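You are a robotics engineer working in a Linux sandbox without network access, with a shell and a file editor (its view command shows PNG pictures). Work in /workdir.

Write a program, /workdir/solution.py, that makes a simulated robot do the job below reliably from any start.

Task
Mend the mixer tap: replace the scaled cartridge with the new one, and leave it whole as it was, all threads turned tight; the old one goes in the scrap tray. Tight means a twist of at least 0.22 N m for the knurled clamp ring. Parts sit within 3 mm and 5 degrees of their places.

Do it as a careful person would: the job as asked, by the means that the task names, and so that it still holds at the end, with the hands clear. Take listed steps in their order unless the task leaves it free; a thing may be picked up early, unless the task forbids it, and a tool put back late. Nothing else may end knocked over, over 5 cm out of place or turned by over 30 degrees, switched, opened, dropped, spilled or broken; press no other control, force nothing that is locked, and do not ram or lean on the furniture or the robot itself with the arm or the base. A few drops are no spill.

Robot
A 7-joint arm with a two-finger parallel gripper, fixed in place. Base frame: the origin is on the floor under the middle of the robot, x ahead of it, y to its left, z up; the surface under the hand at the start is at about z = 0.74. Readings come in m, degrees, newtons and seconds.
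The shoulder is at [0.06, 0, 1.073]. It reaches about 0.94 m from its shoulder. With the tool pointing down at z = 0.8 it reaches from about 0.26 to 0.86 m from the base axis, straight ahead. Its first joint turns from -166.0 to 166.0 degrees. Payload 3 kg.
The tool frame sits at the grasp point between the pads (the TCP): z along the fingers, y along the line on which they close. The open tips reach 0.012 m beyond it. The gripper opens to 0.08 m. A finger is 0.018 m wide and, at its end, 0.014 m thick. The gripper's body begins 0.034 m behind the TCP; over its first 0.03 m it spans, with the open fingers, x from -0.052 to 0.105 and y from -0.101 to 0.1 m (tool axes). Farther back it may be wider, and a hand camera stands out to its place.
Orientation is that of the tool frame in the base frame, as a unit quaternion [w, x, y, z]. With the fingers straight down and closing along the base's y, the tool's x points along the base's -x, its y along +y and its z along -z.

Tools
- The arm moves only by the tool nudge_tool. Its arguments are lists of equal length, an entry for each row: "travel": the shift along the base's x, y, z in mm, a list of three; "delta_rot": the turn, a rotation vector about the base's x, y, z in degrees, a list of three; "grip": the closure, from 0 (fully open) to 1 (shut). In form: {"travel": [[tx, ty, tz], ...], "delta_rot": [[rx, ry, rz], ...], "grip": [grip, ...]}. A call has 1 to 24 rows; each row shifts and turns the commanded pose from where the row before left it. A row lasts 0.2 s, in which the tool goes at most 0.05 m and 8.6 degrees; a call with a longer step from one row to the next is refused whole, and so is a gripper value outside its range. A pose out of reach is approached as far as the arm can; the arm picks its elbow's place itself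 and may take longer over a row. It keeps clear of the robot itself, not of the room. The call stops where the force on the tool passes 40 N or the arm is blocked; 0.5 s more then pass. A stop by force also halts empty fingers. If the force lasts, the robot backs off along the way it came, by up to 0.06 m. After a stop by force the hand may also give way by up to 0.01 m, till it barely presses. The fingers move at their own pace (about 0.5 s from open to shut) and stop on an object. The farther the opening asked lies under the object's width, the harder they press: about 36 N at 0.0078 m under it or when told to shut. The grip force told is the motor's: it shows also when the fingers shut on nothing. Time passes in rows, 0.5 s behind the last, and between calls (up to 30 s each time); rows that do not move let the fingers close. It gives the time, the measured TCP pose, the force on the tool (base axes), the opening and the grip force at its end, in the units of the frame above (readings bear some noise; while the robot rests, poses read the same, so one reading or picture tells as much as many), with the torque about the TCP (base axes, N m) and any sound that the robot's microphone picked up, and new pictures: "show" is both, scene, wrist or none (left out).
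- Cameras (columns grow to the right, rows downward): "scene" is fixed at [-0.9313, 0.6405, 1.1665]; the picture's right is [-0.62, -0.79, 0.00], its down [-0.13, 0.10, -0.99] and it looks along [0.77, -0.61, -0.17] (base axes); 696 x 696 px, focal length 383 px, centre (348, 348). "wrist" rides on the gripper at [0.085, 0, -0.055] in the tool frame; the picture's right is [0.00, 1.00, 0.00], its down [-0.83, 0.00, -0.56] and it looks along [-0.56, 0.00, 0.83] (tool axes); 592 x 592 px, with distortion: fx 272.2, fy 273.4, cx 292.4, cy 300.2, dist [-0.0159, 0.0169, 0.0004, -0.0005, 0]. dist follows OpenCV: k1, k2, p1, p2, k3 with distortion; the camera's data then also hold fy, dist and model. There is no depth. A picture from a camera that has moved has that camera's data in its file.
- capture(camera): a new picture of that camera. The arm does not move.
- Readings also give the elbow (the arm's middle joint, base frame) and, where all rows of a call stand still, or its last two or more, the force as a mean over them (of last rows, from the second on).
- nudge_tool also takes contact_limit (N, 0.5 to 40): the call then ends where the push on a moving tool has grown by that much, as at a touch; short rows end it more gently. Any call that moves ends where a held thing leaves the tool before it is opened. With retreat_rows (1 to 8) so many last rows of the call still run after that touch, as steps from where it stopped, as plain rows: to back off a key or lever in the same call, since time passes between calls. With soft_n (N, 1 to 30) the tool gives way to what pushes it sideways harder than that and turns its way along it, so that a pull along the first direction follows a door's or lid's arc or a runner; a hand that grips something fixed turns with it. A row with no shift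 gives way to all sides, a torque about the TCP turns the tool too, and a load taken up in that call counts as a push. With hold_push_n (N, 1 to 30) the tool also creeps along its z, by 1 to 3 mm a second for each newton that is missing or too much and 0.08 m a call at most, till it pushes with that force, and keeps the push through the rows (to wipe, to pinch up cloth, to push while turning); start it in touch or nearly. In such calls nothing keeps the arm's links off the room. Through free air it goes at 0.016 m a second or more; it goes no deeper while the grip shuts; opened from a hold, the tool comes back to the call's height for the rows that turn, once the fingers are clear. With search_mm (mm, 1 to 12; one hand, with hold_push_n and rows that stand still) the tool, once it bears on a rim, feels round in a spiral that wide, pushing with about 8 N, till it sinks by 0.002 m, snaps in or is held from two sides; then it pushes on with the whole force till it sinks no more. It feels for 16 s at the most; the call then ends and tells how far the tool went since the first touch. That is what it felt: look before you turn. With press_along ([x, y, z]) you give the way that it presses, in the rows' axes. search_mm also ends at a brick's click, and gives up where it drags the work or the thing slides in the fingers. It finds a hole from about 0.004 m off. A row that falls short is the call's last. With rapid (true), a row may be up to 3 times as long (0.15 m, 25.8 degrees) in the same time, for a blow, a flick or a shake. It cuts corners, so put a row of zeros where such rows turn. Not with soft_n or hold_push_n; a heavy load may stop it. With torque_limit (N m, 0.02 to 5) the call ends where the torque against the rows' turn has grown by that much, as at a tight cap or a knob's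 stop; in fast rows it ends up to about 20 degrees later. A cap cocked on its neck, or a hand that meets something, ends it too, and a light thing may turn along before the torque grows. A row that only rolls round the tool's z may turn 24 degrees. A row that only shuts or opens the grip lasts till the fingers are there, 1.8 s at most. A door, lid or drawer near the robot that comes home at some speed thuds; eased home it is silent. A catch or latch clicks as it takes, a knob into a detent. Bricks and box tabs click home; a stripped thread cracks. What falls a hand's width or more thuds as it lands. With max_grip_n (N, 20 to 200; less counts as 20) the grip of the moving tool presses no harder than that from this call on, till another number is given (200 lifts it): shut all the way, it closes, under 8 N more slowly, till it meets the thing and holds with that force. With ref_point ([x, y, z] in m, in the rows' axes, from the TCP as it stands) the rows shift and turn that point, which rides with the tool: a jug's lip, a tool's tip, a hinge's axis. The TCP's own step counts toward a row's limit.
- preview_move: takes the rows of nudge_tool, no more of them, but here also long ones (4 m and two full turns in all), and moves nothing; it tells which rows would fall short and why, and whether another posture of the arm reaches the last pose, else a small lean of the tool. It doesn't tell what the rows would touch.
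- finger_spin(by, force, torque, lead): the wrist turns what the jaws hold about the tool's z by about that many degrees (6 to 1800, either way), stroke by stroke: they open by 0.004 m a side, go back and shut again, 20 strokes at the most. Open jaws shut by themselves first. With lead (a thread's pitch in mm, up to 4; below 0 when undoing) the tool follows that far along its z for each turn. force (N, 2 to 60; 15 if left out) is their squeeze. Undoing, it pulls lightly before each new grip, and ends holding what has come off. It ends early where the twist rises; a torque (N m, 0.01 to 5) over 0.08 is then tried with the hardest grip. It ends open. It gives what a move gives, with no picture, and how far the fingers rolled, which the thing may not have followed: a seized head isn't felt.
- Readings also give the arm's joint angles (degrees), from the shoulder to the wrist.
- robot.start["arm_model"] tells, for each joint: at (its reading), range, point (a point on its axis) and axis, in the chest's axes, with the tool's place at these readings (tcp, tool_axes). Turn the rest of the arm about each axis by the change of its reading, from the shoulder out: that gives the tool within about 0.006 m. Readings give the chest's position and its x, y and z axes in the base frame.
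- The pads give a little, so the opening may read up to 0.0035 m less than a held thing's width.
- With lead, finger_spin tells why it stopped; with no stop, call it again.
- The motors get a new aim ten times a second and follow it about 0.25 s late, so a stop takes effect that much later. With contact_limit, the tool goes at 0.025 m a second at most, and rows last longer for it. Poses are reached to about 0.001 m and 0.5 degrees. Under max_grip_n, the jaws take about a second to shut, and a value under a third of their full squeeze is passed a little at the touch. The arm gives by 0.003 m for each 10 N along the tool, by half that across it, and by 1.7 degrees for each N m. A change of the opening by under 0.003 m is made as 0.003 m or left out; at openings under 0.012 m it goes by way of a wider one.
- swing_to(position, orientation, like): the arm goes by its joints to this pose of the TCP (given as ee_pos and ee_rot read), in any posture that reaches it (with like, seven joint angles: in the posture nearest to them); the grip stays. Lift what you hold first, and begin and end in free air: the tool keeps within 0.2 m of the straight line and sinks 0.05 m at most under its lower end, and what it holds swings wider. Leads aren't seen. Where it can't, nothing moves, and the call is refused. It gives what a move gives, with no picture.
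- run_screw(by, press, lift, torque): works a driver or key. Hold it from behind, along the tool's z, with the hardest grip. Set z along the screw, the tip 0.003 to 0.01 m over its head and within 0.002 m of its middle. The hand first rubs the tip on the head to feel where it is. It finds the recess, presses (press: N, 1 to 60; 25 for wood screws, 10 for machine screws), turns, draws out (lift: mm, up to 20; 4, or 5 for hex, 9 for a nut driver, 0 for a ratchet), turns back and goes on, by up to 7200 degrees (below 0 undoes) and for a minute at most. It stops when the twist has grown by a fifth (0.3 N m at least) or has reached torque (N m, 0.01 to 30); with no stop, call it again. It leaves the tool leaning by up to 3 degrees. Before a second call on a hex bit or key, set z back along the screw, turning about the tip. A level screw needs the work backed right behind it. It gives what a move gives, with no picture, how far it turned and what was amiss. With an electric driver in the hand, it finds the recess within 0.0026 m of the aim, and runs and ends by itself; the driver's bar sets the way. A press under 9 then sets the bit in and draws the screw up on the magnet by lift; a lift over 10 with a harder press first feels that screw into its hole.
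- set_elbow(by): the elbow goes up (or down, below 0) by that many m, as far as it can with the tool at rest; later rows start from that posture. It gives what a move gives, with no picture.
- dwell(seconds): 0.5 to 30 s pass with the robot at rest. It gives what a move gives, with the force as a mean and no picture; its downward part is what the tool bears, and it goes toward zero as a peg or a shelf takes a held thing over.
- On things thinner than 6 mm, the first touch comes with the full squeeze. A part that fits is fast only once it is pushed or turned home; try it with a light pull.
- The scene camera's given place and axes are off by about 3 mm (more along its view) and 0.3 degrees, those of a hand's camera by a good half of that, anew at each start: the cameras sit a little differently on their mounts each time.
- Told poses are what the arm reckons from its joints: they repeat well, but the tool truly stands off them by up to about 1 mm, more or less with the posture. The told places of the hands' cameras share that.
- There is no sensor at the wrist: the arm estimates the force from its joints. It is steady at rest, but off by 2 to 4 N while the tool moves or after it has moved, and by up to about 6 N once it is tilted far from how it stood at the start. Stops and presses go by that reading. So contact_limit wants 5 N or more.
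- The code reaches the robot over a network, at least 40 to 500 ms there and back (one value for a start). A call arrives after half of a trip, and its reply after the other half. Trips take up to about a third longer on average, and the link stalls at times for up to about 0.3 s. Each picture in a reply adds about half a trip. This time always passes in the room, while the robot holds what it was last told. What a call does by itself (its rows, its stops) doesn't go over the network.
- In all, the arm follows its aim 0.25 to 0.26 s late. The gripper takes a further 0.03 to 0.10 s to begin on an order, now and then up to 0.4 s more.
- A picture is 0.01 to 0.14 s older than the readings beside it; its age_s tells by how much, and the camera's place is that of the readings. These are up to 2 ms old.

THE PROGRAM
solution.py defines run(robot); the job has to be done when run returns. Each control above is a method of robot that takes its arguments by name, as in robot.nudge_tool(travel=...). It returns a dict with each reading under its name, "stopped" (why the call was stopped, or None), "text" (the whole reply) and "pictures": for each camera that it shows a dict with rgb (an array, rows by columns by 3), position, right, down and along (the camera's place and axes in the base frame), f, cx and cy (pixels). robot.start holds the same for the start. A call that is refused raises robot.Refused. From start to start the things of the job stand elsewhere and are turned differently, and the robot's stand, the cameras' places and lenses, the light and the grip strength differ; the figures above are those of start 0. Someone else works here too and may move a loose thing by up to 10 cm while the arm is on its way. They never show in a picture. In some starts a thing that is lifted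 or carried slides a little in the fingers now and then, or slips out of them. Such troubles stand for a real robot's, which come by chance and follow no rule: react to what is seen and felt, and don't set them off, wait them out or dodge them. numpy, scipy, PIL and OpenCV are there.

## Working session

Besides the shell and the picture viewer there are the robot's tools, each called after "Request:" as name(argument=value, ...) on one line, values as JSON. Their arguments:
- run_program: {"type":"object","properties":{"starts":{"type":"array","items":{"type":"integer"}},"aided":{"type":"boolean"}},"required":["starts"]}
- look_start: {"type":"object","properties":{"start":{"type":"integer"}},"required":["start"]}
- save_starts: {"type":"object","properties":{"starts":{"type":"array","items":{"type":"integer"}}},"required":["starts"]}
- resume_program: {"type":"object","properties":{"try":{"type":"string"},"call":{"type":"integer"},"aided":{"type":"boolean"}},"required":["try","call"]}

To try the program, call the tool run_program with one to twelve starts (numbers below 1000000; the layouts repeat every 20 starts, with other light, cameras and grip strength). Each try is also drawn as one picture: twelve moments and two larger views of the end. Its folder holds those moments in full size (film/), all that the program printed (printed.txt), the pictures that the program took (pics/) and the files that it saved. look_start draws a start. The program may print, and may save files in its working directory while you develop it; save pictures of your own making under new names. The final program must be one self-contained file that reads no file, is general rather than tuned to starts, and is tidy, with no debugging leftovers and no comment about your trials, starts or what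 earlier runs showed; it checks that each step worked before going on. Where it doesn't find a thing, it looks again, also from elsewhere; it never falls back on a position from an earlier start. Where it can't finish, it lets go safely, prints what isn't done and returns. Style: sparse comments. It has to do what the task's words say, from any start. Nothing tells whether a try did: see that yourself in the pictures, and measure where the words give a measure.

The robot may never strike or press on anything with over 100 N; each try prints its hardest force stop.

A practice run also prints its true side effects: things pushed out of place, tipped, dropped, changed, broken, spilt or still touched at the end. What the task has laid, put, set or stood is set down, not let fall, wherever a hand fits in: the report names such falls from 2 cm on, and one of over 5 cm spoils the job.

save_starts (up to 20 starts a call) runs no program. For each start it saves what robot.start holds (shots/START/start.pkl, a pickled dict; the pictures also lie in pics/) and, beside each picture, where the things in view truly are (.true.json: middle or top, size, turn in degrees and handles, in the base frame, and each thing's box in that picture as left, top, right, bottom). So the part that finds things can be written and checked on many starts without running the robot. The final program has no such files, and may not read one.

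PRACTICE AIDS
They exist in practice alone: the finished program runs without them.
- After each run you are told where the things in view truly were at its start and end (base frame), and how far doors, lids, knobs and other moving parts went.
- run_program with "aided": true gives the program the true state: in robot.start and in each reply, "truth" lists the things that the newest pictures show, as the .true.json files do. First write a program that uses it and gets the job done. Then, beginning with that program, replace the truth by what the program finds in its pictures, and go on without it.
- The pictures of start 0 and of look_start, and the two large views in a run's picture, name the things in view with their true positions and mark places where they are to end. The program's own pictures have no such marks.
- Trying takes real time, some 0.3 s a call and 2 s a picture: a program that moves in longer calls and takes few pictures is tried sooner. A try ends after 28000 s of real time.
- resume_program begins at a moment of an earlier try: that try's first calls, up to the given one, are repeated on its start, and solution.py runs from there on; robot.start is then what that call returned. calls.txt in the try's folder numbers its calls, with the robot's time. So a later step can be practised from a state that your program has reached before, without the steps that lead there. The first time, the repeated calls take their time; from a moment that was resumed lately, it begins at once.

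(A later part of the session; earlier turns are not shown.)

```bash
cd /workdir; sed -n 900,1400p dev/sol.py
```

```text
    def inspect(self, part):
        self.arm.straighten()
        self.arm.cross(self.seat(part) + offset(z=part.grip + 0.045))
        return self.on_tap(part)

    # ------------------------------------------------------------ choosing places

    def obstacles(self, without=None):
        things = [(PLATE, self.tap), (SPOUT, self.tap), (COLUMN, self.tap), (TRAY, self.tray), (LEAFLET, self.leaflet)]
        parts = {**self.loose, **{part: self.seat(part) for part in self.fitted}}
        things += [(part.shape, pose) for part, pose in parts.items() if part is not without]
        return np.vstack([shape.points(pose) for shape, pose in things if pose is not None])

    def awkwardness(self, hand):
        """The cost of a pose near the arm's limits or turned far round."""
        roll, reach = bearing(hand) - Arm.unwound(hand)[3], apart(place(hand, 0.21 * Z), SHOULDER)
        cramped = min(0.44, apart(hand, SHOULDER)) - reach
        return (max(ROLL_LOW - roll, roll - ROLL_HIGH, 0) / 4 + 200 * max(reach - 0.76, cramped, 0)
                + abs(wrap(hand[3] - self.tap[3])) / 400)

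    def strain(self, hand, obstacles):
        """The cost of a pose of the open hand, crowding included."""
        return 400 * max(0.025 - clearance(hand, obstacles), 0) + self.awkwardness(hand)

    def easiest(self, hands):
        return min(hands, key=partial(self.strain, obstacles=self.obstacles()))

    def free_spots(self, view, part, hands, yaws):
        """Places on the bench, each after the cost of putting the part there with these hands over it."""
        footprint = np.vstack([FOOTPRINT, *[HANDLE * [1.1, k, 0] for k in (0.7, 1.4, 2.1, 2.8) if part is LEVER]])
        points = self.obstacles(part)
        for x, y, yaw in itertools.product((-0.21, -0.19, -0.16), np.arange(-0.25, 0.26, 0.025), yaws):
            spot = compose(self.tap, offset(x, y, yaw=yaw))
            crowding = sum(max(0.13 - apart(spot, at), 0) for other, at in self.loose.items() if other is not part)
            strain = sum(self.strain(compose(spot, hand), points) for hand in hands)
            yield 30 * clutter(view, spot, footprint) + strain + 40 * crowding + 4 * abs(apart(spot, self.tap) - 0.23), spot

    def free_spot(self, part):
        spots = self.free_spots(self.look_from(-0.17, 0), part, [offset(z=part.grip)], (0, -60, 60))
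        return min(spots, key=lambda entry: entry[0])[1]

    def reachable(self, options, tried=()):
        """Of options (cost, hand, ...), the cheapest that the arm can come down to and that is unlike the tried
        hands, or None."""
        tried = list(tried)
        for option in sorted(options, key=lambda entry: entry[0]):
            hand = option[1]
            if len(tried) < 60 and not any(apart(hand, other) < 0.04 and alike(hand, other, 12) for other in tried):
                if self.arm.reaches(compose(hand, offset(z=0.04)), hand):
                    return option[1:]
                tried.append(hand)
        return None

    def grasp_fallen(self, part, pose, tried):
        """The grasp that has room and lets the part be turned farthest upright, and the width it closes on."""
        crowned = apart(pose, self.tap) < 0.035 and pose[2] > TABLE + 0.08
        points, own, options = self.obstacles(part), part.shape.points(pose), []
        for hand, width in grasps(part.body, pose):
            opening = opening_for(width)
            if grounded(hand, opening) or clearance(hand, own, opening, width / 2 + 0.004) < 0.001:
                continue
            room = room_for(hand, points, opening)
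            if room > 0.001:
                held = compose(inverse(hand), pose)
                cost = (best_release(part, held, width)[1] + 25000 * max(0.005 - room, 0) + 500 * max(0.02 - room, 0)
                        + 10 * self.awkwardness(hand) - 300 * middle_of(part, held)[2]
                        + lean_of(hand) * (1 if crowned else 0.1))
                options.append((cost, hand, width))
        return self.reachable(options, tried)

    def push_for(self, part, pose, tried):
        """Where the shut fingers start a push that brings a hemmed-in part into the open, and their travel."""
        points, own, options = self.obstacles(part), part.shape.points(pose), []
        middle, foot = middle_of(part, pose), own[:, 2].min()
        walls = points[points[:, 2] > foot + 0.004]
        for way in turn(np.arange(0, 360, 20)[:, None]).apply(X):
            crowding = sum(max(0.09 - np.linalg.norm(walls - middle - far * way, axis=1).min(), 0) for far in (0.02, 0.05))
            for yaw, pitch, height in itertools.product(range(0, 360, 30), (-30, 0, 30, 55), (0.02, 0.032)):
                hand = compose(upright(middle, foot + height, yaw), offset(pitch=pitch))
                starts = (hand - offset(*(back * way)) for back in (0.032, 0.04, 0.05, 0.065))
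                start = next((start for start in starts if clearance(start, own, 0) > 0.003), None)
                if start is not None and own[:, 2].max() > hand[2] - 0.007:
                    room = min(room_for(step, points, 0) for step in (start, hand, start + offset(*(0.055 * way))))
                    if room > 0.002:
                        cost = 1000 * crowding + 1000 * max(0.01 - room, 0) + 10 * self.awkwardness(hand) + 400 * height
                        options.append((cost + abs(pitch) / 10, start, 0.055 * way))
        return self.reachable(options, tried)

    def grasp_for(self, view, part):
        pose, points = self.loose[part], self.obstacles(part)

        def cost(hand):
            tips = clutter(view, upright(hand, pose[2], hand[3]), FINGERTIPS) * (part.shape is not CARTRIDGE)
            return self.strain(hand, points) + 10 * tips + part.keyed * abs(wrap(hand[3] - pose[3])) / 100

        yaws = range(-40, 41, 10) if part.keyed else range(0, 360, 10)
        return min((compose(pose, offset(z=part.grip, yaw=yaw)) for yaw in yaws), key=cost)

    def over_tray(self):
        """The pose that stands the old cartridge in the tray, leaning no more than the reach asks for."""
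        spot = compose(upright(self.tray, TABLE + 0.004, bearing(self.tray)), offset(-0.022))
        for pitch in (0, 10, 15, 20, 25, 35):
            hand = compose(compose(spot, offset(pitch=-pitch)), offset(z=OLD.grip))
            beyond = hand + np.r_[turn(hand[3]).apply(0.015 * X), 0, 0, 0]
            if self.arm.reaches(beyond):
                return hand
        raise Failure('the scrap tray is out of reach')

    def in_tray(self, pose):
        x, y, z = local(self.tray, middle_of(OLD, pose))
        return abs(x) < 0.055 and abs(y) < 0.065 and z < 0.045

    # ------------------------------------------------------------ handling

    def shut_on(self, width):
        self.arm.set_grip(1.0)
        self.span = width
        if abs(self.arm.width - width) > 0.004:
            raise Lost

    def carry(self, part, held):
        self.part, self.held = part, held
        self.arm.rise()
        self.look()

    def let_go(self, grip=0.0):
        self.part = None
        self.arm.set_grip(grip)

    def sits_well(self):
        slip = place(self.held, self.part.grip * Z)
        return lean_of(self.held) < 6 and abs(slip[0]) < 0.007 and abs(slip[2]) < 0.007

    def hand_for(self, pose):
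        return compose(pose, inverse(self.held))

    def pick(self, part):
        arm = self.arm
        for _ in range(6):
            hand = self.grasp_for(self.locate(part), part)
            arm.cross(hand + offset(z=0.045))
            pose = refit(self.look(), part, self.loose[part])
            if pose is None:
                continue
            pose[2] = max(pose[2], self.tap[2])
            if not part.keyed:
                pose[3] = hand[3]
            self.loose[part] = pose
            hand = upright(pose, pose[2] + part.grip, hand[3])
            arm.go(hand + offset(z=0.035))
            arm.go(hand, 0.005, contact_limit=12)
            seen = refit(self.look(), part, pose)
            if arm.pose[2] - hand[2] < 0.003 and seen is not None and apart(seen, hand) < 0.004:
                self.shut_on(part.width)
                held = compose(inverse(arm.pose), seen)
                return self.carry(part, held * [1, 0, 1, 1, 1, 1])
        raise Failure(f'the {part.name} could not be picked up')

    def set_down(self, hand, floor):
        """Lowers the hand till the held part stands on the floor, and leaves it there."""
        def lowered(gap):
            lowest = self.part.shape.points(compose(hand, self.held))[:, 2].min()
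            return hand + offset(z=floor + gap - lowest)

        self.arm.cross(lowered(0.035))
        self.look()
        self.arm.go(lowered(0.002), 0.005, contact_limit=12)
        self.arm.press(4, 8)
        left = compose(self.arm.pose, self.held)
        self.let_go(0.4 if self.part.shape is CARTRIDGE else 0.0)
        self.arm.lift(0.05)
        self.arm.grip = 0.0
        return left

    def park(self, spot):
        part = self.part
        self.loose[part] = left = self.set_down(self.hand_for(spot), spot[2])
        pose = spot_part(self.look(), part, left, 0.06)
        if pose is None:
            self.locate(part)
        else:
            self.loose[part] = pose

    def take_fallen(self, part, hand, width):
        arm, near = self.arm, compose(hand, offset(z=0.04))
        arm.cross(near)
        arm.go(hand, 0.004, contact_limit=10)
        if np.linalg.norm(arm.pose[:3] - hand[:3]) > 0.004:
            raise Lost
        self.shut_on(width)
        self.part, self.held = part, compose(inverse(arm.pose), self.loose[part])
        arm.go(near, 0.006)
        arm.rise()
        view = arm.look()
        seen, support = fit([view], part.body.core, compose(view.hand, self.held), (2, 2, 2, 0, 3, 3), (8, 6, 4, 3, 2))
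        if support > 0.45:
            self.held = compose(inverse(view.hand), seen)

    def lay_down(self, bench):
        """Lowers the held part to a free spot, turned towards upright."""
        arm, part = self.arm, self.part
        release = best_release(part, self.held, self.span)[0]
        lying = lean_of(compose(release, self.held)) > 60
        next_hand = release * [1, 1, 1, 1, -1, -1] if lying else offset(z=part.grip)
        spots = self.free_spots(bench, part, [release, next_hand], range(0, 360, 30))
        choice = self.reachable((cost, compose(spot, release)) for cost, spot in spots)
        if choice is None:
            raise Failure(f'there is no place to put the {part.name}')
        arm.cross(choice[0] + offset(z=0.02))
        arm.go(choice[0] + offset(z=-0.002), 0.002, contact_limit=6)

    def back_off(self):
        self.arm.go(compose(self.arm.pose, offset(z=0.04)), 0.005)
        self.arm.rise()
        self.arm.grip = 0.0

    def turn_over(self, part, tried):
        """Moves a fallen part one step nearer to standing; False if no grasp has room."""
        arm, bench = self.arm, self.look_from(-0.17, 0)
        choice = self.grasp_fallen(part, self.loose[part], tried)
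        if choice is None:
            return False
        hand, width = choice
        tried.append(hand)
        arm.grip = ajar = 1 - opening_for(width) / OPENING
        with suppress(Lost):
            self.take_fallen(part, hand, width)
            self.lay_down(bench)
            self.loose[part] = compose(arm.pose, self.held)
            tried.clear()
        self.let_go(ajar)
        self.back_off()
        return True

    def push_free(self, part, tried):
        """Pushes a fallen part gently towards open bench; False if the hand cannot get behind it."""
        arm, choice = self.arm, self.push_for(part, self.loose[part], tried)
        if choice is None:
            return False
        start, travel = choice
        tried[:] = [start]
        arm.set_grip(1.0)
        arm.cross(compose(start, offset(z=0.04)))
        if arm.go(start, 0.004, contact_limit=8):
            arm.go(start + offset(*travel), 0.004, contact_limit=8)
            arm.go(arm.pose - offset(*(0.004 * unit(travel))))
            self.loose[part] = self.loose[part] + offset(*(0.8 * travel))
        self.back_off()
        return True

    def retrieve(self, part):
        """Finds a part that has fallen and stands it where it can be picked up."""
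        tried = []
        for _ in range(12):
            self.loose[part] = pose = self.find_fallen(part)
            standing, points = upright(pose, pose[2], pose[3]), self.obstacles(part)
            yaws = range(-40, 41, 10) if part is LEVER else range(0, 360, 10)
            strain = min(self.strain(compose(standing, offset(z=part.grip, yaw=yaw)), points) for yaw in yaws)
            if lean_of(pose) < 6 and pose[2] < TABLE + 0.007 and strain < 3:
                self.loose[part] = standing
                return
            if not (len(tried) < 3 and self.turn_over(part, tried) or self.push_free(part, tried)):
                break
        raise OutOfReach(f'the {part.name} could not be stood up again')

    def scrap(self):
        """Stands the held old cartridge in the scrap tray; False if it did not end there."""
        for _ in range(4):
            hand, last = self.over_tray(), self.tray
            self.arm.cross(hand + offset(z=CARRY - hand[2]))
            self.tray = spot_tray(self.look(), last, 0.25)
            if self.tray is None:
                self.find_tray()
            if apart(self.tray, last) < 0.01:
                break
        self.loose[OLD] = self.set_down(hand, TABLE + 0.004)
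        self.arm.rise()
        self.tray = spot_tray(self.look(), self.tray, 0.25)
        if self.tray is None:
            self.find_tray()
        return self.in_tray(self.loose[OLD])

    # ------------------------------------------------------------ work on the tap

    def grasp_on_tap(self, part, off):
        hand = self.seat(part) + offset(z=off[2] + part.grip)
        self.arm.go(hand, 0.005, contact_limit=15) or self.arm.go(hand, 0.005, contact_limit=20)
        if self.arm.pose[2] - hand[2] > 0.004:
            raise Lost
        self.shut_on(part.width)

    def regrip_ring(self, roll):
        """Takes a fresh, centred hold on the ring at that roll of the wrist; gives its height over its seat."""
        arm = self.arm
        self.let_go(0.25)
        arm.twist(arm.roll - roll, step=22)
        off = self.on_tap(RING)
        if off is None:
            raise Lost
        arm.go(upright(self.tap, self.seat(RING)[2] + off[2] + RING.grip, arm.pose[3]), 0.005)
        self.shut_on(RING.width)
        return off[2]

    def unscrew(self):
        arm = self.arm
        for _ in range(9):
            rise = self.regrip_ring(ROLL_HIGH)
            arm.twist(arm.roll - ROLL_LOW, THREAD_LEAD)
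            if rise > 0.002:
                before = arm.pose[2]
                arm.lift(0.005, 0.002)
                if arm.pose[2] - before > 0.0035:
                    return
                arm.lift(-0.005)
        raise Failure('the clamp ring does not come off')

    def is_tight(self):
        """Turns on slowly and feels the twist: the pads slip on a tight ring."""
        twists = []
        for _ in range(8):
            self.arm.twist(-5)
            twists.append(self.arm.reply['torque'][2])
        return np.mean(sorted(twists)[-3:]) > 0.38 and np.mean(twists) > 0.2

    def screw_down(self):
        arm = self.arm
        for _ in range(12):
            rise = self.regrip_ring(ROLL_LOW)
            stroke = arm.roll - (ROLL_HIGH - 40)
            if rise > 0.0038:
                arm.twist(stroke, hold_push_n=5)
            elif (not arm.twist(stroke, THREAD_LEAD, torque_limit=0.3) or rise < 0.0005) and rise < 0.0018:
                if self.is_tight():
                    arm.twist(2)
                    return True
        return False

    def take_off(self, part, off):
        if part is RING:
            self.arm.go(self.seat(part) + offset(z=off[2] + part.grip), 0.005, contact_limit=15)
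            self.unscrew()
        else:
            self.grasp_on_tap(part, off)
        self.arm.lift(0.02, 0.005)
        self.carry(part, offset(z=-part.grip))

    def align(self, strict):
        """Brings the held part just over its place; False if strict and it has slid too far in the fingers."""
        arm, part = self.arm, self.part
        goal = self.hand_for(self.tap + offset(z=part.poised))
        arm.cross(goal + offset(z=max(CARRY - goal[2], 0.01)))
        for gap in (0.012, 0, 0, 0, 0, None):
            self.measure_tap(self.look())
            if strict and not self.sits_well():
                return False
            goal = self.hand_for(self.tap + offset(z=part.poised))
            miss = compose(arm.pose, self.held) - self.tap - offset(z=part.poised)
            if gap is None or math.hypot(*miss[:2]) < 0.35 * MM and abs(miss[2]) < 2 * MM and abs(wrap(miss[3])) < 1:
                return True
            # Coming from above each time keeps the joints' friction the same.
            arm.go(goal + offset(z=0.008 + gap), 0.01)
            arm.lift(-0.008, 0.004)

    def insert(self, strict):
        """Lets the held part sink into its place under a light push; False if it does not."""
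        arm, part = self.arm, self.part

        def sunk():
            return compose(arm.pose, self.held)[2] - self.seat(part)[2] < (0.0062 if part is RING else 0.005)

        for _ in range(3):
            if not self.align(strict):
                return False
            arm.press(7, 24 if part is NEW else 14, soft_n=5)
            if not sunk():
                arm.press(10, 4, search_mm=3)
            if sunk():
                self.part = None
                return True
        return False

    def push_home(self, part, force):
        self.arm.press(force, 16, soft_n=5)
        self.arm.press(2, 10, soft_n=3)

    def is_home(self, part):
        self.let_go()
        self.arm.lift(0.035)
        self.arm.go(self.seat(part) + offset(z=part.grip + 0.045))
        off = self.on_tap(part)
        return off is not None and off[2] < 0.001 and abs(off[3]) < 4

    # ------------------------------------------------------------ steps

    def prepare(self):
        self.find_tap()
        self.calibrate()
        self.find_tray()
        self.find_spare()
        self.first_views = self.overview()
        self.leaflet = spot_leaflet(self.first_views, self.tap)

    def remove(self, part):
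        self.fitted.remove(part)
        for _ in range(6):
            try:
                spot = None if part is OLD else self.free_spot(part)
                off = self.inspect(part)
                if off is not None:
                    self.take_off(part, off)
                else:
                    self.retrieve(part)
                    if part is not OLD:
                        return
                    self.pick(part)
                if part is not OLD:
                    return self.park(spot)
                if self.scrap():
                    return
            except Lost:
                self.let_go()
            except OutOfReach:
                if part is OLD and self.in_tray(self.loose[OLD]):
                    return
                raise
        raise Failure(f'the {part.name} could not be removed')

    def install(self, part):
        off = None
        for attempt in range(7):
            try:
                self.arm.snapped = False
                if off is None:
                    self.pick(part)
                    if not self.insert(strict=attempt < 3):
                        self.park(self.loose[part])
                        continue
                elif part is RING:
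                    self.arm.go(self.seat(part) + offset(z=off[2] + part.grip), 0.005, contact_limit=15)
                else:
                    self.grasp_on_tap(part, off)
                self.loose.pop(part, None)
                if part is RING:
                    fast = self.screw_down()
                else:
                    self.push_home(part, part.push if off is None else min(part.push + 4, 30))
                    fast = self.arm.snapped or part is NEW or off is not None
                if self.is_home(part) and fast:
                    self.fitted.append(part)
                    return
            except Lost:
                self.let_go()
            off = self.inspect(part)
            if off is None:
                self.retrieve(part)
        raise Failure(f'the {part.name} could not be fitted')

    def withdraw(self):
        """Puts down what is held, if it can, and takes the hand clear."""
        if self.part is not None:
            with suppress(Failure, Lost):
                self.set_down(self.free_spot(self.part), TABLE)
        self.let_go()
        self.arm.lift(max(TABLE + 0.3 - self.arm.pose[2], 0.01))


def run(robot):
    job = Job(robot)
    steps = [('find the tap, the scrap tray and the new cartridge', job.prepare)]
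    steps += [(f'remove the {part.name}', partial(job.remove, part)) for part in (LEVER, SHROUD, RING, OLD)]
    steps += [(f'fit the {part.name}', partial(job.install, part)) for part in (NEW, RING, SHROUD, LEVER)]
    try:
        while steps:
            steps[0][1]()
            steps.pop(0)
        print('The tap is mended.')
    except (Failure, robot.Refused) as trouble:
        print(f'Stopped: {trouble}. Not done: {"; ".join(name for name, _ in steps)}.')
    try:
        job.withdraw()
    except (Lost, robot.Refused) as trouble:
        print(f'The hand could not be taken clear: {trouble}')
```

```bash
cd /workdir; cat dev/hook.py; cat dev/x3.py; cat dev/build3.sh dev/build.sh dev/rec.sh dev/brief.sh dev/logs.py dev/ed.py; ls runs | tail -30
```

```text
# ================================================================ DEV HOOK
import pickle as _pk, sys as _sys, traceback as _tb
_LOG = []; _depth = [0]; _job = [None]; _last = [0]
def _f(v):
    if isinstance(v, Part): return v.name
    if isinstance(v, np.ndarray) and v.shape == (6,): return '[%.1f %.1f %.1f y%.1f %.1f %.1f]' % (*(v[:3] * 1000), *v[3:])
    if isinstance(v, (float, np.floating)): return '%.4f' % v
    if isinstance(v, View): return 'view'
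    if isinstance(v, tuple): return '(' + ' '.join(map(_f, v)) + ')'
    if isinstance(v, list): return 'list%d' % len(v)
    if callable(v) or isinstance(v, Shape): return '.'
    return str(v)
_NAME = {'lever': 'mixer lever', 'shroud': 'mixer shroud', 'clamp ring': 'knurled clamp ring', 'old cartridge': 'scaled cartridge', 'new cartridge': 'new cartridge'}
def _truth(part):
    j = _job[0]
    for t in j.arm.reply.get('truth', []):
        if t['name'] == _NAME[part.name]: return 'TRUE %s tilt %s' % (np.round(local(j.tap, np.array(t['centre'])) * 1000).astype(int), t['tilt'])
    return ''
def _p(*a): print('%6.1f' % _job[0].arm.reply['time'], ' ' * _depth[0] + ' '.join(map(str, a)))
_bf = best_fit
def best_fit(*a, **k):
    r = _bf(*a, **k); _last[0] = r[1]; return r
_look0 = Arm.look
def _look(self):
    v = _look0(self); j = _job[0]; fr = _sys._getframe(1); names = []
    while fr and len(names) < 12:
        if fr.f_code.co_name not in ('w', 'look', '<lambda>'): names.append(fr.f_code.co_name)
        fr = fr.f_back
    o = self.reply
    _LOG.append(dict(tag='/'.join(names[:3]), o={k: x for k, x in o.items() if k not in ('pictures', 'truth', 'text')}, cam={k: x for k, x in o['pictures']['wrist'].items() if k != 'rgb'},
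                     truth=o.get('truth', []), mount=self.mount, tap=j.tap, held=j.held, part=j.part and j.part.name, loose={p.name: q for p, q in j.loose.items()}, tray=j.tray))
    _pk.dump(_LOG, open('log.pkl', 'wb')); return v
Arm.look = _look
_note0 = Arm.note
def _note(self, reply):
    _note0(self, reply)
    if _job[0] and (reply['stopped'] or reply.get('heard') or 'out of reach' in reply['text']): _p('!', str(reply['stopped'])[:70], reply.get('heard'), 'OUT OF REACH' * ('out of reach' in reply['text']), _f(self.pose), reply['wrist_force'])
Arm.note = _note
def _wrap(cls, name, pre=False, extra=lambda s: ''):
    f = getattr(cls, name) if cls else globals()[name]
    def w(*a, **k):
        args = ' '.join(_f(x) for x in a[1:]) + ''.join(' %s=%s' % (n, x) for n, x in k.items() if n != 'press_along')
        if pre: _p(name, args)
        _depth[0] += pre
        try: r = f(*a, **k)
        except Exception as e:
            _depth[0] -= pre; _p(name, 'raised', repr(e), 'w', _job[0].arm.width); raise
        _depth[0] -= pre
        if not pre or r is not None or extra(a[0]): _p(name, '' if pre else args, '->', _f(r), extra(a[0]))
        return r
    if cls: setattr(cls, name, w)
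    else: globals()[name] = w
_sup = lambda s: 'sup %.2f #%d' % (_last[0], len(_LOG))
for _n in ('remove', 'install', 'pick', 'park', 'scrap', 'take_off', 'insert', 'screw_down', 'find_tap', 'withdraw', 'retrieve', 'turn_over', 'push_free'): _wrap(Job, _n, True)
for _n in ('spot_tap', 'spot_leaflet', 'spot_part', 'spot_tray', 'refit'): _wrap(None, _n, False, _sup)
for _n in ('grasp_fallen', 'push_for', 'free_spot', 'grasp_for', 'over_tray', 'set_down', 'is_home', 'in_tray'): _wrap(Job, _n)
_wrap(Job, 'on_tap', False, lambda s: _sup(s) + ' tap ' + _f(s.tap))
_wrap(Job, 'calibrate', False, lambda s: _f(s.tap) + ' mount ' + _f(s.arm.mount))
_wrap(Job, 'measure_held', False, lambda s: _f(s.held) + _sup(s) + ' w %.4f' % s.arm.width)
_wrap(Job, 'align', False, lambda s: 'miss ' + _f(compose(inverse(s.tap + offset(z=s.part.poised)), compose(s.arm.pose, s.held))))
_wrap(Job, 'shut_on', False, lambda s: 'w %.4f gf %.1f' % (s.arm.width, s.arm.reply['grasp_force']) + (' ' + _J(s)) * (lean_of(s.arm.pose) > 5))
_wrap(Arm, 'press', False, lambda s: 'F %s ' % s.reply['wrist_force'] + (_f(compose(inverse(_job[0].tap), compose(s.pose, _job[0].held)))))
_survey0 = Job.survey
def _survey(self, part, centre):
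    q, s = _survey0(self, part, centre)
    _p('survey', part.name, 'at', np.round(local(self.tap, centre) * 1000).astype(int), '->', q is not None and '%s lean %.0f' % (np.round(local(self.tap, middle_of(part, q)) * 1000).astype(int), lean_of(q)), 'sup %.2f #%d' % (s, len(_LOG)), _truth(part))
    return q, s
Job.survey = _survey
_J = lambda s: 'J %s hand %s lean %.0f F %s' % (s.arm.reply['joint angles'], _f(s.arm.pose), lean_of(s.arm.pose), s.arm.reply['wrist_force'])
_wrap(Job, 'take_fallen', False, lambda s: 'held ' + _f(s.held) + ' #%d' % len(_LOG))
_wrap(Job, 'lay_down', False, lambda s: _J(s) + ' part lean %.0f low %.1f' % (lean_of(compose(s.arm.pose, s.held)), 1000 * (s.part.shape.points(compose(s.arm.pose, s.held))[:, 2].min() - TABLE)))
_straighten0 = Arm.straighten
def _straighten(self):
    j = self.reply['joint angles']; _straighten0(self)
    if j != self.reply['joint angles']: _p('straightened', j, '->', self.reply['joint angles'], self.reply['text'][:100] * bool(self.reply['stopped']))
Arm.straighten = _straighten
_tw = []
_twist0 = Arm.twist
def _twist(self, by, *a, **k):
    y = self.pose[3]; r = _twist0(self, by, *a, **k)
    if by == -5: _tw.append(self.reply['torque'][2])
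    elif self.grip == 1: _p('twist %.0f of %.0f' % (self.pose[3] - y, by), 'F', self.reply['wrist_force'], 'T', self.reply['torque'][2])
    return r
Arm.twist = _twist
_wrap(Job, 'is_tight', False, lambda s: str(_tw[-8:]))
_init0 = Job.__init__
def _init(self, robot):
    _init0(self, robot); _job[0] = self
Job.__init__ = _init
_run0 = run
def run(robot):
    try: _run0(robot)
    except Exception: _tb.print_exc(file=_sys.stdout)
    print('END t=%.0f pics=%d' % (_job[0].arm.reply['time'], len(_LOG)))
    print(' ' * 3000)

# drops parts on purpose
_P, _SALT = 0.5, 0
_rng = [None]; _dropped = set()
_carry0 = Job.carry
def _carry(self, part, held):
    arm = self.arm
    if _rng[0] is None: _rng[0] = np.random.default_rng(_SALT + int(abs(arm.robot.start['ee_pos'][1]) * 1e5))
    rng = _rng[0]; off_tap = apart(arm.pose, self.tap) < 0.02; key = part.name, off_tap
    first = key not in _dropped and (off_tap != (part.name in _fitting)); _dropped.add(key)
    if not first or rng.random() > _P: return _carry0(self, part, held)
    self.part, self.held = part, held
    if rng.random() < 0.3:
        start = arm.pose; goal = arm.pose + offset(rng.normal(0, 0.004), rng.normal(0, 0.004), max(CARRY - arm.pose[2], 0.02)); n = 6; k = int(rng.integers(2, 6))
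    else:
        arm.rise(); n = 10; k = int(rng.integers(1, 9))
        goal = compose(self.tap, offset(rng.uniform(-0.21, -0.16), rng.uniform(-0.22, 0.22), CARRY - self.tap[2], rng.uniform(-40, 40)) if off_tap else offset(z=CARRY - self.tap[2]))
        if part is OLD: goal = upright(self.tray, CARRY, self.tap[3]) * 0.8 + 0.2 * arm.pose
    goal = arm.unwound(goal) + offset(roll=rng.uniform(-12, 12), pitch=rng.uniform(-12, 12))
    change = goal - arm.pose; change[3] = np.clip(change[3], -30, 30)
    travel, turns = arm.steps(np.linspace(arm.pose, arm.pose + change, n + 1))
    arm.grip = 0.0
    arm.note(arm.robot.nudge_tool(travel=(travel / MM).tolist(), delta_rot=turns.tolist(), grip=[1.0] * k + [0.0] * (n - k)))
    _p('DROP', part.name); raise Lost
Job.carry = _carry
_fitting = set(); _install0 = Job.install
def _install(self, part):
    _fitting.add(part.name); return _install0(self, part)
Job.install = _install
cd /workdir; cat dev/sol.py dev/hook.py dev/x3.py | sed "s/^_P, _SALT = .*/_P, _SALT = $1, $2/" > solution.py; python3 -c "import solution"
cd /workdir; cat dev/sol.py dev/hook.py > solution.py; python3 -c "import solution"
for r in "$@"; do echo "== $r"; grep -h "!\|raised\|is_tight\|is_home.*False\|-> None sup\|Stopped\|mended\|END\|Trace\|Error\|search_mm\|insert  -> False\|DROP\|straightened\|push_for\|survey\|fallen\|lay_down\|shut_on.* J " /workdir/runs/$r/printed.txt | grep -v "None pop\|spot_tap\|None \(snap\|click\)" | cut -c1-230; done
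for r in "$@"; do echo "== $r"; grep -h "!\|raised\|is_tight\|is_home.*False\|-> None sup\|Stopped\|mended\|END\|Trace\|Error\|search_mm\|insert  -> False" /workdir/runs/$r/printed.txt | grep -v "None pop\|spot_tap" | cut -c1-170; done
import pickle,glob,os,json,numpy as np,cv2
def load(run):
    L=pickle.load(open(f'/workdir/runs/{run}/log.pkl','rb'))
    fs=sorted(glob.glob(f'/workdir/runs/{run}/pics/*_wrist.png'))
    pos=[np.array(json.load(open(f[:-3]+'json'))['position']) for f in fs]; k=int('mount' in L[0])
    for e in L:
        while np.abs(pos[k]-e['cam']['position']).max()>2e-4: k+=1
        e['file']=fs[k]; k+=1; e['T']={t['name']:t for t in e['truth']}
    return L
def rgb(e): return cv2.imread(e['file'])[...,::-1].copy()
s=open('/workdir/dev/sol.py').read()
def rep(a,b,n=1):
    global s
    assert s.count(a)==n,(s.count(a),a); s=s.replace(a,b)
def between(a,b,new):
    global s
    i=s.index(a); j=s.index(b,i); s=s[:i]+new+s[j:]
def done(): open('/workdir/dev/sol.py','w').write(s)
019_start34
019_start35
020_start32
021_start20
021_start21
021_start22
021_start23
021_start24
021_start25
021_start26
021_start27
021_start28
021_start29
021_start30
021_start31
022_start20
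022_start21
022_start22
023_start22
023_start23
023_start24
023_start25
023_start26
023_start27
023_start28
023_start29
023_start30
023_start31
023_start32
023_start33
```

```bash
cd /workdir; cat dev/f0.py dev/f4.py dev/f6.py dev/t1.py; cat dev/f8.py
```

```text
import sys; sys.path.insert(0,'/workdir/dev')
from t1 import *
PARTS={p.name:p for p in (LEVER,SHROUD,RING,OLD,NEW)}
def cases(runs=range(20,32)):
    for s in runs:
        L=load(f'021_start{s}'); ref=[e for e in L if e['tag']=='ref']
        for n,p in PARTS.items():
            over=[e for e in L if e['tag']=='over '+n]; close=[e for e in L if e['tag']=='close '+n]
            if not close: continue
            T={}
            for e in over+close: T.update(e['T'])
            yield dict(s=s,part=p,ref=ref,over=over,close=close,t=T[NAME[n]],T=T,tap=close[0]['tap'],tray=close[0]['tray'],mount=close[0]['mount'])
def crop(v,c,half=0.045,size=220,label=''):
    uv=v.project(np.array(c)); h=half*v.focal[0]/((c-v.eye)@v.axes[2]); k=size/2/h
    M=np.array([[k,0,size/2-k*uv[0]],[0,k,size/2-k*uv[1]]]); im=cv2.warpAffine(v.picture['rgb'],M,(size,size),flags=cv2.INTER_CUBIC)
    cv2.putText(im,label,(3,14),0,0.45,(255,255,0),1); return im,M
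if __name__=='__main__':
    names=sys.argv[1].split(','); ims=[]
    for c in cases():
        if c['part'].name.split()[0] in names:
            for e in c['close']: ims.append(crop(mk(e,c['mount']),np.array(c['t']['centre']),0.075 if c['part'] is LEVER else 0.05,label='%d t%d'%(c['s'],c['t']['tilt']))[0])
    save(ims,'/tmp/a.png',8)
from f0 import *
import sol
def covered(c,centre):
    views=[mk(e,c['mount']) for e in c['close']]
    for v in views:
        for solid in (COLUMN,SPOUT):
            p=solid.points(c['tap']); v.cover(p[p[:,2]>centre[2]+0.02])
    return views
def overlay(v,shape,pose,c,half,label):
    im,M=crop(v,c,half,220,label)
    for u in v.project(place(pose,shape.edges(pose,v))[:,0]): cv2.circle(im,tuple(np.round((M@np.r_[u,1])*16).astype(int).tolist()),10,(0,255,0),-1,cv2.LINE_AA,4)
    return im
if __name__=='__main__':
    R={}; f0=sol.fit; LOG=[]
    def fit2(views,shape,*a,**k):
        r=f0(views,shape,*a,**k); LOG.append((shape,r)); return r
    sol.fit=fit2
    for c in cases(range(int(sys.argv[1]),int(sys.argv[2]))):
        part=c['part']; ctr=np.array(c['t']['centre'])
        over=[mk(e,c['mount']) for e in c['over']]; bef=[mk(e,c['mount']) for e in c['ref']]
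        for v in over:
            v.cover(CROWN.points(c['tap']),24)
            for p in PARTS.values():
                if (c['s'],p.name) in R: v.cover(p.shape.points(R[c['s'],p.name]),24)
        centre=spot_changes(over,bef,c['tap'])[0]
        if ctr[2]>0.85: centre=place(c['tap'],0.125*Z)
        views=covered(c,centre); t0=time.time(); LOG.clear()
        q,sup=spot_fallen(views,part,centre)
        if q is None: print(c['s'],part.name,'NONE'); continue
        R[c['s'],part.name]=q
        other=sorted([r for sh,r in LOG if (part is not LEVER or sh is part.shape) and axis_of(r[0])@axis_of(q)<0.9],key=lambda r:-r[1])
        m=place(q,np.array([-35*(part is LEVER),0,15 if part is LEVER else part.body.length/2])*MM)
        bl=np.median([np.median(v.colour_at(q,circle(16,10))[:,2]) for v in views])
        txt='%d %-13s cand %-14s true %3d got %3.0f err %-20s sup %.2f next %.2f blue %.2f %.0fs'%(c['s'],part.name,np.round((centre-ctr)*1000).astype(int),c['t']['tilt'],lean_of(q),np.round((m-ctr)*1000,1),sup,other[0][1],bl,time.time()-t0)
        if len(sys.argv)>3: txt+=' cross '+' '.join('%s %.2f'%(p.name[:3],spot_fallen(views,p,centre)[1]) for p in (LEVER,SHROUD,RING,OLD) if p is not part)
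        print(txt,flush=True)
    pickle.dump(R,open(f'/tmp/R{sys.argv[1]}.pkl','wb'))
from f0 import *
import sol
R={}
for k in (20,26): R.update(pickle.load(open(f'/tmp/R{k}.pkl','rb')))
class A:
    def reaches(s,*a): return True
for c in cases(range(int(sys.argv[1]),int(sys.argv[2]))):
    part=c['part']; pose=R[c['s'],part.name]
    j=Job.__new__(Job); j.arm=A(); j.tap=c['tap']; j.tray=c['tray']; j.loose={}; j.leaflet=spot_leaflet([mk(e,e['mount']) for e in c['ref']],j.tap); j.fitted={LEVER:[OLD,RING,SHROUD],SHROUD:[OLD,RING],RING:[OLD]}.get(part,[])
    t0=time.time(); rel=compose(inverse(j.tap),pose); txt='%d %-13s at %s lean %3.0f:'%(c['s'],part.name,np.round(rel[:3]*1000).astype(int),lean_of(pose))
    for step in range(4):
        standing=upright(pose,pose[2],pose[3]); yaws = range(-40, 41, 10) if part is LEVER else range(0, 360, 10)
        strain=min(j.strain(compose(standing,offset(z=part.grip,yaw=y)),j.obstacles(part)) for y in yaws)
        if lean_of(pose)<6 and pose[2]<TABLE+0.007 and strain<3: txt+=' OK'; break
        g=j.grasp_fallen(part,pose,[])
        if g is None:
            g=j.push_for(part,pose,[])
            if g is None: txt+=' NO PUSH'; break
            txt+=' | PUSH %s lean %.0f z %.0f'%(np.round(turn(-j.tap[3]).apply(g[1])*1000)[:2],lean_of(g[0]),1000*(g[0][2]-TABLE)); pose=pose+offset(*(0.9*g[1])); continue
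        hand,w=g
        pts=j.obstacles(part)
        held=compose(inverse(hand),pose); r,cost=best_release(part,held,w); q=compose(r,held)
        txt+=' | hand %2.0f w %2.0f room %3.0f -> rel %2.0f part %3.0f fall %.0f'%(lean_of(hand),w*1000,1000*clearance(hand,pts,opening_for(w)),lean_of(r),lean_of(q),1000*part.shape.points(q)[:,2].min())
        break
        pose=compose(compose(j.tap,offset(-0.2,0.12,yaw=0)),q)
    print(txt,'%.0fs'%(time.time()-t0),flush=True)
import sys,time,pickle,json; sys.path.insert(0,'/workdir/dev')
from logs import *
from sol import *
np.set_printoptions(precision=2,suppress=True,linewidth=200)
MOUNT=pickle.load(open('/workdir/dev/mount2.pkl','rb')); MOUNT['016_start1']=np.r_[-.0012,.0014,0,-.07,-.2,.1]; MOUNT['015_start1']=MOUNT['016_start1']
NAME = {LEVER.name:'mixer lever', SHROUD.name:'mixer shroud', RING.name:'knurled clamp ring', OLD.name:'scaled cartridge', NEW.name:'new cartridge'}
HALF = {LEVER.name:0.015, SHROUD.name:0.0095, RING.name:0.0095, OLD.name:0.034, NEW.name:0.034}
def hand_of(o):
    w,x,y,z=o['ee_rot']; return pose_of(np.array(o['ee_pos']),Rot.from_quat([x,y,z,w])*FLIP,bearing(o['ee_pos'])-o['joint angles'][6])
def mk(e,m=np.zeros(6)): return View(dict(e['cam'],rgb=rgb(e)),hand_of(e['o']),e['o']['grip_width'],m)
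def tpose(T,part):
    t=T[NAME[part.name]]; y=t['yaw']+90; p=np.array(t['centre'])-Z*HALF[part.name]
    if part is LEVER: p=p+0.035*turn(y).apply(X)
    return np.r_[p,y,0,0]
def draw(v,items,pad=25,size=None):
    A=np.vstack([v.project(place(p,s.edges(p,v))[:,0]) for s,p in items]); c=(A.min(0)+A.max(0))/2; h=size or (A.max(0)-A.min(0)).max()/2+pad
    k=240/h; M=np.array([[k,0,240-k*c[0]],[0,k,240-k*c[1]]])
    im=cv2.warpAffine(v.picture['rgb'],M,(480,480),flags=cv2.INTER_CUBIC); im=(255*(im/255.)**0.7).astype('u1')
    for u in A: cv2.circle(im,tuple(np.round((M@np.r_[u,1])*16).astype(int).tolist()),14,(0,255,0),-1,cv2.LINE_AA,4)
    return im
def save(ims,f,cols=4):
    ims=ims+[ims[0]*0]*(-len(ims)%cols)
    cv2.imwrite(f,np.vstack([np.hstack(ims[i:i+cols]) for i in range(0,len(ims),cols)])[...,::-1])
if __name__=='__main__':
    import sol
    bf=sol.best_fit; last=[0]
    def bf2(*a,**k):
        r=bf(*a,**k); last[0]=r[1]; return r
    sol.best_fit=bf2
    for s in range(20):
        d=pickle.load(open(f'/workdir/shots/{s}/start.pkl','rb')); T={}
        for c in ['scene','wrist']:
            for t in json.load(open(f'/workdir/shots/{s}/pics/000_{c}.true.json'))['things']: T[t['name']]=t
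        v=View(d['pictures']['wrist'],hand_of(d),0.08,np.zeros(6)); c=tpose(T,SHROUD); c[2]=.74; t0=time.time(); p=spot_tap(v)
        print(s,'visible',len(WHOLE_TAP.edges(c,v)),'sup %.2f'%last[0],None if p is None else np.r_[(p-c)[:2]*1000,wrap(p[3]-c[3])],'%.1fs'%(time.time()-t0))
    for run in MOUNT:
        L=load(run); c=tpose(L[1]['T'],SHROUD); c[2]=.74
        for e in L[1:4]:
            v=mk(e); p=spot_tap(v); print(run,e['tag'],'visible',len(WHOLE_TAP.edges(c,v)),'sup %.2f'%last[0],None if p is None else np.r_[(p-c)[:2]*1000,wrap(p[3]-c[3])])
    v=mk(load('017_start3')[16]); v2=mk(load('017_start3')[5]); v3=mk(load('017_start3')[38])
    cv2.imwrite('/tmp/a.png',np.hstack([(x.picture['rgb']*(0.4+0.6*x.open[...,None])).astype('u1') for x in (v,v2,v3)])[...,::-1])
from f0 import *
R={}
for k in (20,26): R.update(pickle.load(open(f'/tmp/R{k}.pkl','rb')))
ims=[]
for c in cases([24,29,30,31]):
    part=c['part']
    if (c['s'],part.name[:3]) not in [(24,'lev'),(29,'old'),(30,'new'),(31,'shr'),(31,'old'),(31,'new')]: continue
    pose=R[c['s'],part.name]
    j=Job.__new__(Job); j.tap=c['tap']; j.tray=c['tray']; j.loose={}; j.leaflet=spot_leaflet([mk(e,e['mount']) for e in c['ref']],j.tap); j.fitted={LEVER:[OLD,RING,SHROUD],SHROUD:[OLD,RING],RING:[OLD]}.get(part,[])
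    points, own = j.obstacles(part), part.shape.points(pose); middle, foot = middle_of(part, pose), own[:, 2].min(); out=[]
    for hd in range(0,360,20):
        way=turn(hd+j.tap[3]).apply(X)
        for yaw,pitch,height in itertools.product(range(0,360,45),(-25,0,25,50),(0.02,0.032)):
            hand = compose(upright(middle, foot + height, yaw+j.tap[3]), offset(pitch=pitch))
            starts = (hand - offset(*(back * way)) for back in (0.032, 0.04, 0.05, 0.065))
            start = next((start for start in starts if clearance(start, own, 0) > 0.003), None)
            if start is None: continue
            r=[1000*room_for(step, points, 0) for step in (start, hand, start + offset(*(0.055 * way)))]
            out.append((min(r),hd,yaw,pitch,height,np.round(r),1000*apart(start,hand)))
    out.sort(key=lambda e:-e[0]); print(c['s'],part.name,np.round(local(j.tap,middle)*1000),len(out)); [print('  ',o) for o in out[:3]]
    ims.append(crop(mk(c['close'][1]),middle,0.14,400,'%d %s'%(c['s'],part.name))[0])
save(ims,'/tmp/b.png',3)
```

```bash
cd /workdir; grep -n "" runs/023_start23/printed.txt | sed -n '/remove clamp ring/,/remove old/p' | cut -c1-200 | head -70; grep -n "" runs/023_start32/printed.txt | sed -n '/remove clamp ring/,/remove old/p' | cut -c1-200 | grep "twist\|on_tap\|DROP\|!" | head -50
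```

```text
42: 201.2 remove clamp ring
43: 210.6  free_spot clamp ring -> [662.0 -60.2 740.1 y44.9 0.0 0.0] 
44: 214.3  on_tap clamp ring -> [0.0 0.1 -0.2 y0.0 -0.0 0.1] sup 0.73 #39 tap [651.9 247.6 740.1 y44.8 0.0 0.0]
45: 214.3  take_off clamp ring [0.0 0.1 -0.2 y0.0 -0.0 0.1]
46: 220.3   on_tap clamp ring -> [0.5 0.5 0.3 y0.0 -0.5 0.3] sup 0.69 #40 tap [652.1 247.4 740.1 y44.9 0.0 0.0]
47: 222.7   shut_on 0.0410 -> None w 0.0403 gf 36.7
48: 227.9   twist 275 of 274 F [-1.6, 0.3, 2.9] T 0.01
49: 233.0   on_tap clamp ring -> [0.5 0.5 1.4 y0.0 -0.6 0.2] sup 0.67 #41 tap [651.8 247.3 740.1 y44.9 0.0 0.0]
50: 235.4   shut_on 0.0410 -> None w 0.0414 gf 36.7
51: 240.4   twist 262 of 262 F [-1.9, 0.6, 2.3] T -0.02
52: 245.6   on_tap clamp ring -> [0.6 0.4 2.3 y0.0 -0.5 0.1] sup 0.68 #42 tap [651.9 247.3 740.1 y44.9 0.0 0.0]
53: 248.0   shut_on 0.0410 -> None w 0.0414 gf 37.4
54: 252.9   twist 261 of 261 F [-2.4, 1.9, 3.2] T 0.06
55: 260.2   on_tap clamp ring -> [0.4 0.5 3.6 y0.0 -0.6 0.2] sup 0.69 #43 tap [652.1 247.3 740.1 y44.9 0.0 0.0]
56: 262.6   shut_on 0.0410 -> None w 0.0403 gf 37.4
57: 267.6   twist 262 of 262 F [-1.8, -0.1, 2.0] T -0.06
58: 274.7   on_tap clamp ring -> [0.6 0.6 4.8 y0.0 -0.6 0.1] sup 0.73 #44 tap [652.0 247.3 740.1 y44.9 0.0 0.0]
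59: 277.0   shut_on 0.0410 -> None w 0.0411 gf 37.0
60: 282.0   twist 262 of 261 F [0.6, 2.2, 1.2] T -0.05
61: 286.8   DROP clamp ring
62: 286.8  take_off raised Lost() w 0.0799
63: 293.0  free_spot clamp ring -> [661.9 -60.3 740.1 y44.9 0.0 0.0] 
64: 296.4  on_tap clamp ring -> [0.0 -0.0 4.3 y0.0 0.1 0.1] sup 0.78 #46 tap [651.8 247.5 740.1 y44.9 0.0 0.0]
65: 296.4  take_off clamp ring [0.0 -0.0 4.3 y0.0 0.1 0.1]
66: 302.4   on_tap clamp ring -> [0.5 0.4 4.6 y0.0 -0.5 0.1] sup 0.68 #47 tap [651.7 247.7 740.1 y44.9 0.0 0.0]
67: 304.8   shut_on 0.0410 -> None w 0.0403 gf 37.3
68: 309.9   twist 276 of 276 F [2.1, 1.1, 0.5] T -0.13
69: 314.2   measure_held view -> None [1.6 0.9 -20.9 y0.0 -0.3 0.8]sup 0.74 #48 w 0.0411
70: 314.2  park [661.9 -60.3 740.1 y44.9 0.0 0.0]
71: 321.5   measure_held view -> None [2.9 -0.5 -21.3 y0.0 -0.0 -1.2]sup 0.76 #49 w 0.0411
72: 325.7   press 4 8 -> None F [1.0, -0.8, 2.8] [-208.9 -226.4 1.3 y-0.4 0.5 -2.0]
73: 327.8   set_down [661.3 -62.3 761.0 y44.9 0.8 -0.4] 0.7401 -> [663.7 -60.1 741.4 y44.6 1.8 -1.1] 
74: 328.6   spot_part clamp ring [663.7 -60.1 741.4 y44.6 1.8 -1.1] 0.0600 -> [663.9 -60.0 739.6 y0.0 0.0 0.0] sup 0.30 #50
75: 328.6 remove old cartridge
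40: 120.9  on_tap clamp ring -> [0.2 -0.1 -0.4 y0.0 0.1 0.2] sup 0.77 #25 tap [722.4 249.8 740.1 y44.9 0.0 0.0]
42: 127.3   on_tap clamp ring -> [0.5 0.3 -0.1 y0.0 -0.3 0.2] sup 0.69 #26 tap [722.7 249.8 740.1 y45.1 0.0 0.0]
44: 135.0   twist 274 of 274 F [1.2, -0.2, 1.0] T -0.14
45: 139.8   on_tap clamp ring -> [0.4 0.3 0.9 y0.0 -0.4 0.2] sup 0.65 #27 tap [722.5 249.5 740.1 y45.0 0.0 0.0]
47: 147.3   twist 263 of 263 F [5.5, 0.3, -1.0] T -0.11
48: 152.6   on_tap clamp ring -> [0.5 0.5 2.3 y0.0 -0.4 0.2] sup 0.72 #28 tap [722.6 249.6 740.1 y45.1 0.0 0.0]
50: 160.1   twist 263 of 263 F [-2.7, -3.9, 1.2] T -0.07
51: 167.9   on_tap clamp ring -> [0.4 0.4 3.4 y0.0 -0.4 0.1] sup 0.71 #29 tap [722.8 249.6 740.1 y45.1 0.0 0.0]
53: 175.4   twist 264 of 264 F [1.9, -0.9, 0.5] T -0.01
54: 182.2   on_tap clamp ring -> [0.5 0.4 4.4 y0.0 -0.4 0.1] sup 0.72 #30 tap [722.8 249.6 740.1 y45.1 0.0 0.0]
56: 189.7   twist 263 of 263 F [2.1, -0.5, -1.0] T -0.1
57: 192.0   ! stopped in row 4: the held thing left the tool; the commanded pose is  None  [722.7 249.7 887.6 y188.1 0.1 -0.2] [-1.0, 1.5, -1.6]
60: 202.8  on_tap clamp ring -> [0.0 -0.0 4.3 y0.0 0.1 0.1] sup 0.77 #32 tap [722.7 249.9 740.1 y45.0 0.0 0.0]
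62: 209.0   on_tap clamp ring -> [0.5 0.5 4.4 y0.0 -0.4 0.2] sup 0.65 #33 tap [722.7 249.7 740.1 y45.1 0.0 0.0]
64: 216.7   twist 273 of 274 F [-1.6, 2.4, -0.4] T -0.66
65: 221.1   DROP clamp ring
68: 231.1  on_tap clamp ring -> [0.1 -0.0 4.6 y0.0 0.1 0.2] sup 0.77 #35 tap [721.0 249.8 740.1 y52.5 0.0 0.0]
70: 237.2   on_tap clamp ring -> [0.5 0.5 4.6 y0.0 -0.4 0.1] sup 0.65 #36 tap [721.2 249.7 740.1 y52.6 0.0 0.0]
72: 244.9   twist 273 of 274 F [-2.0, 1.5, -0.2] T -0.72
```

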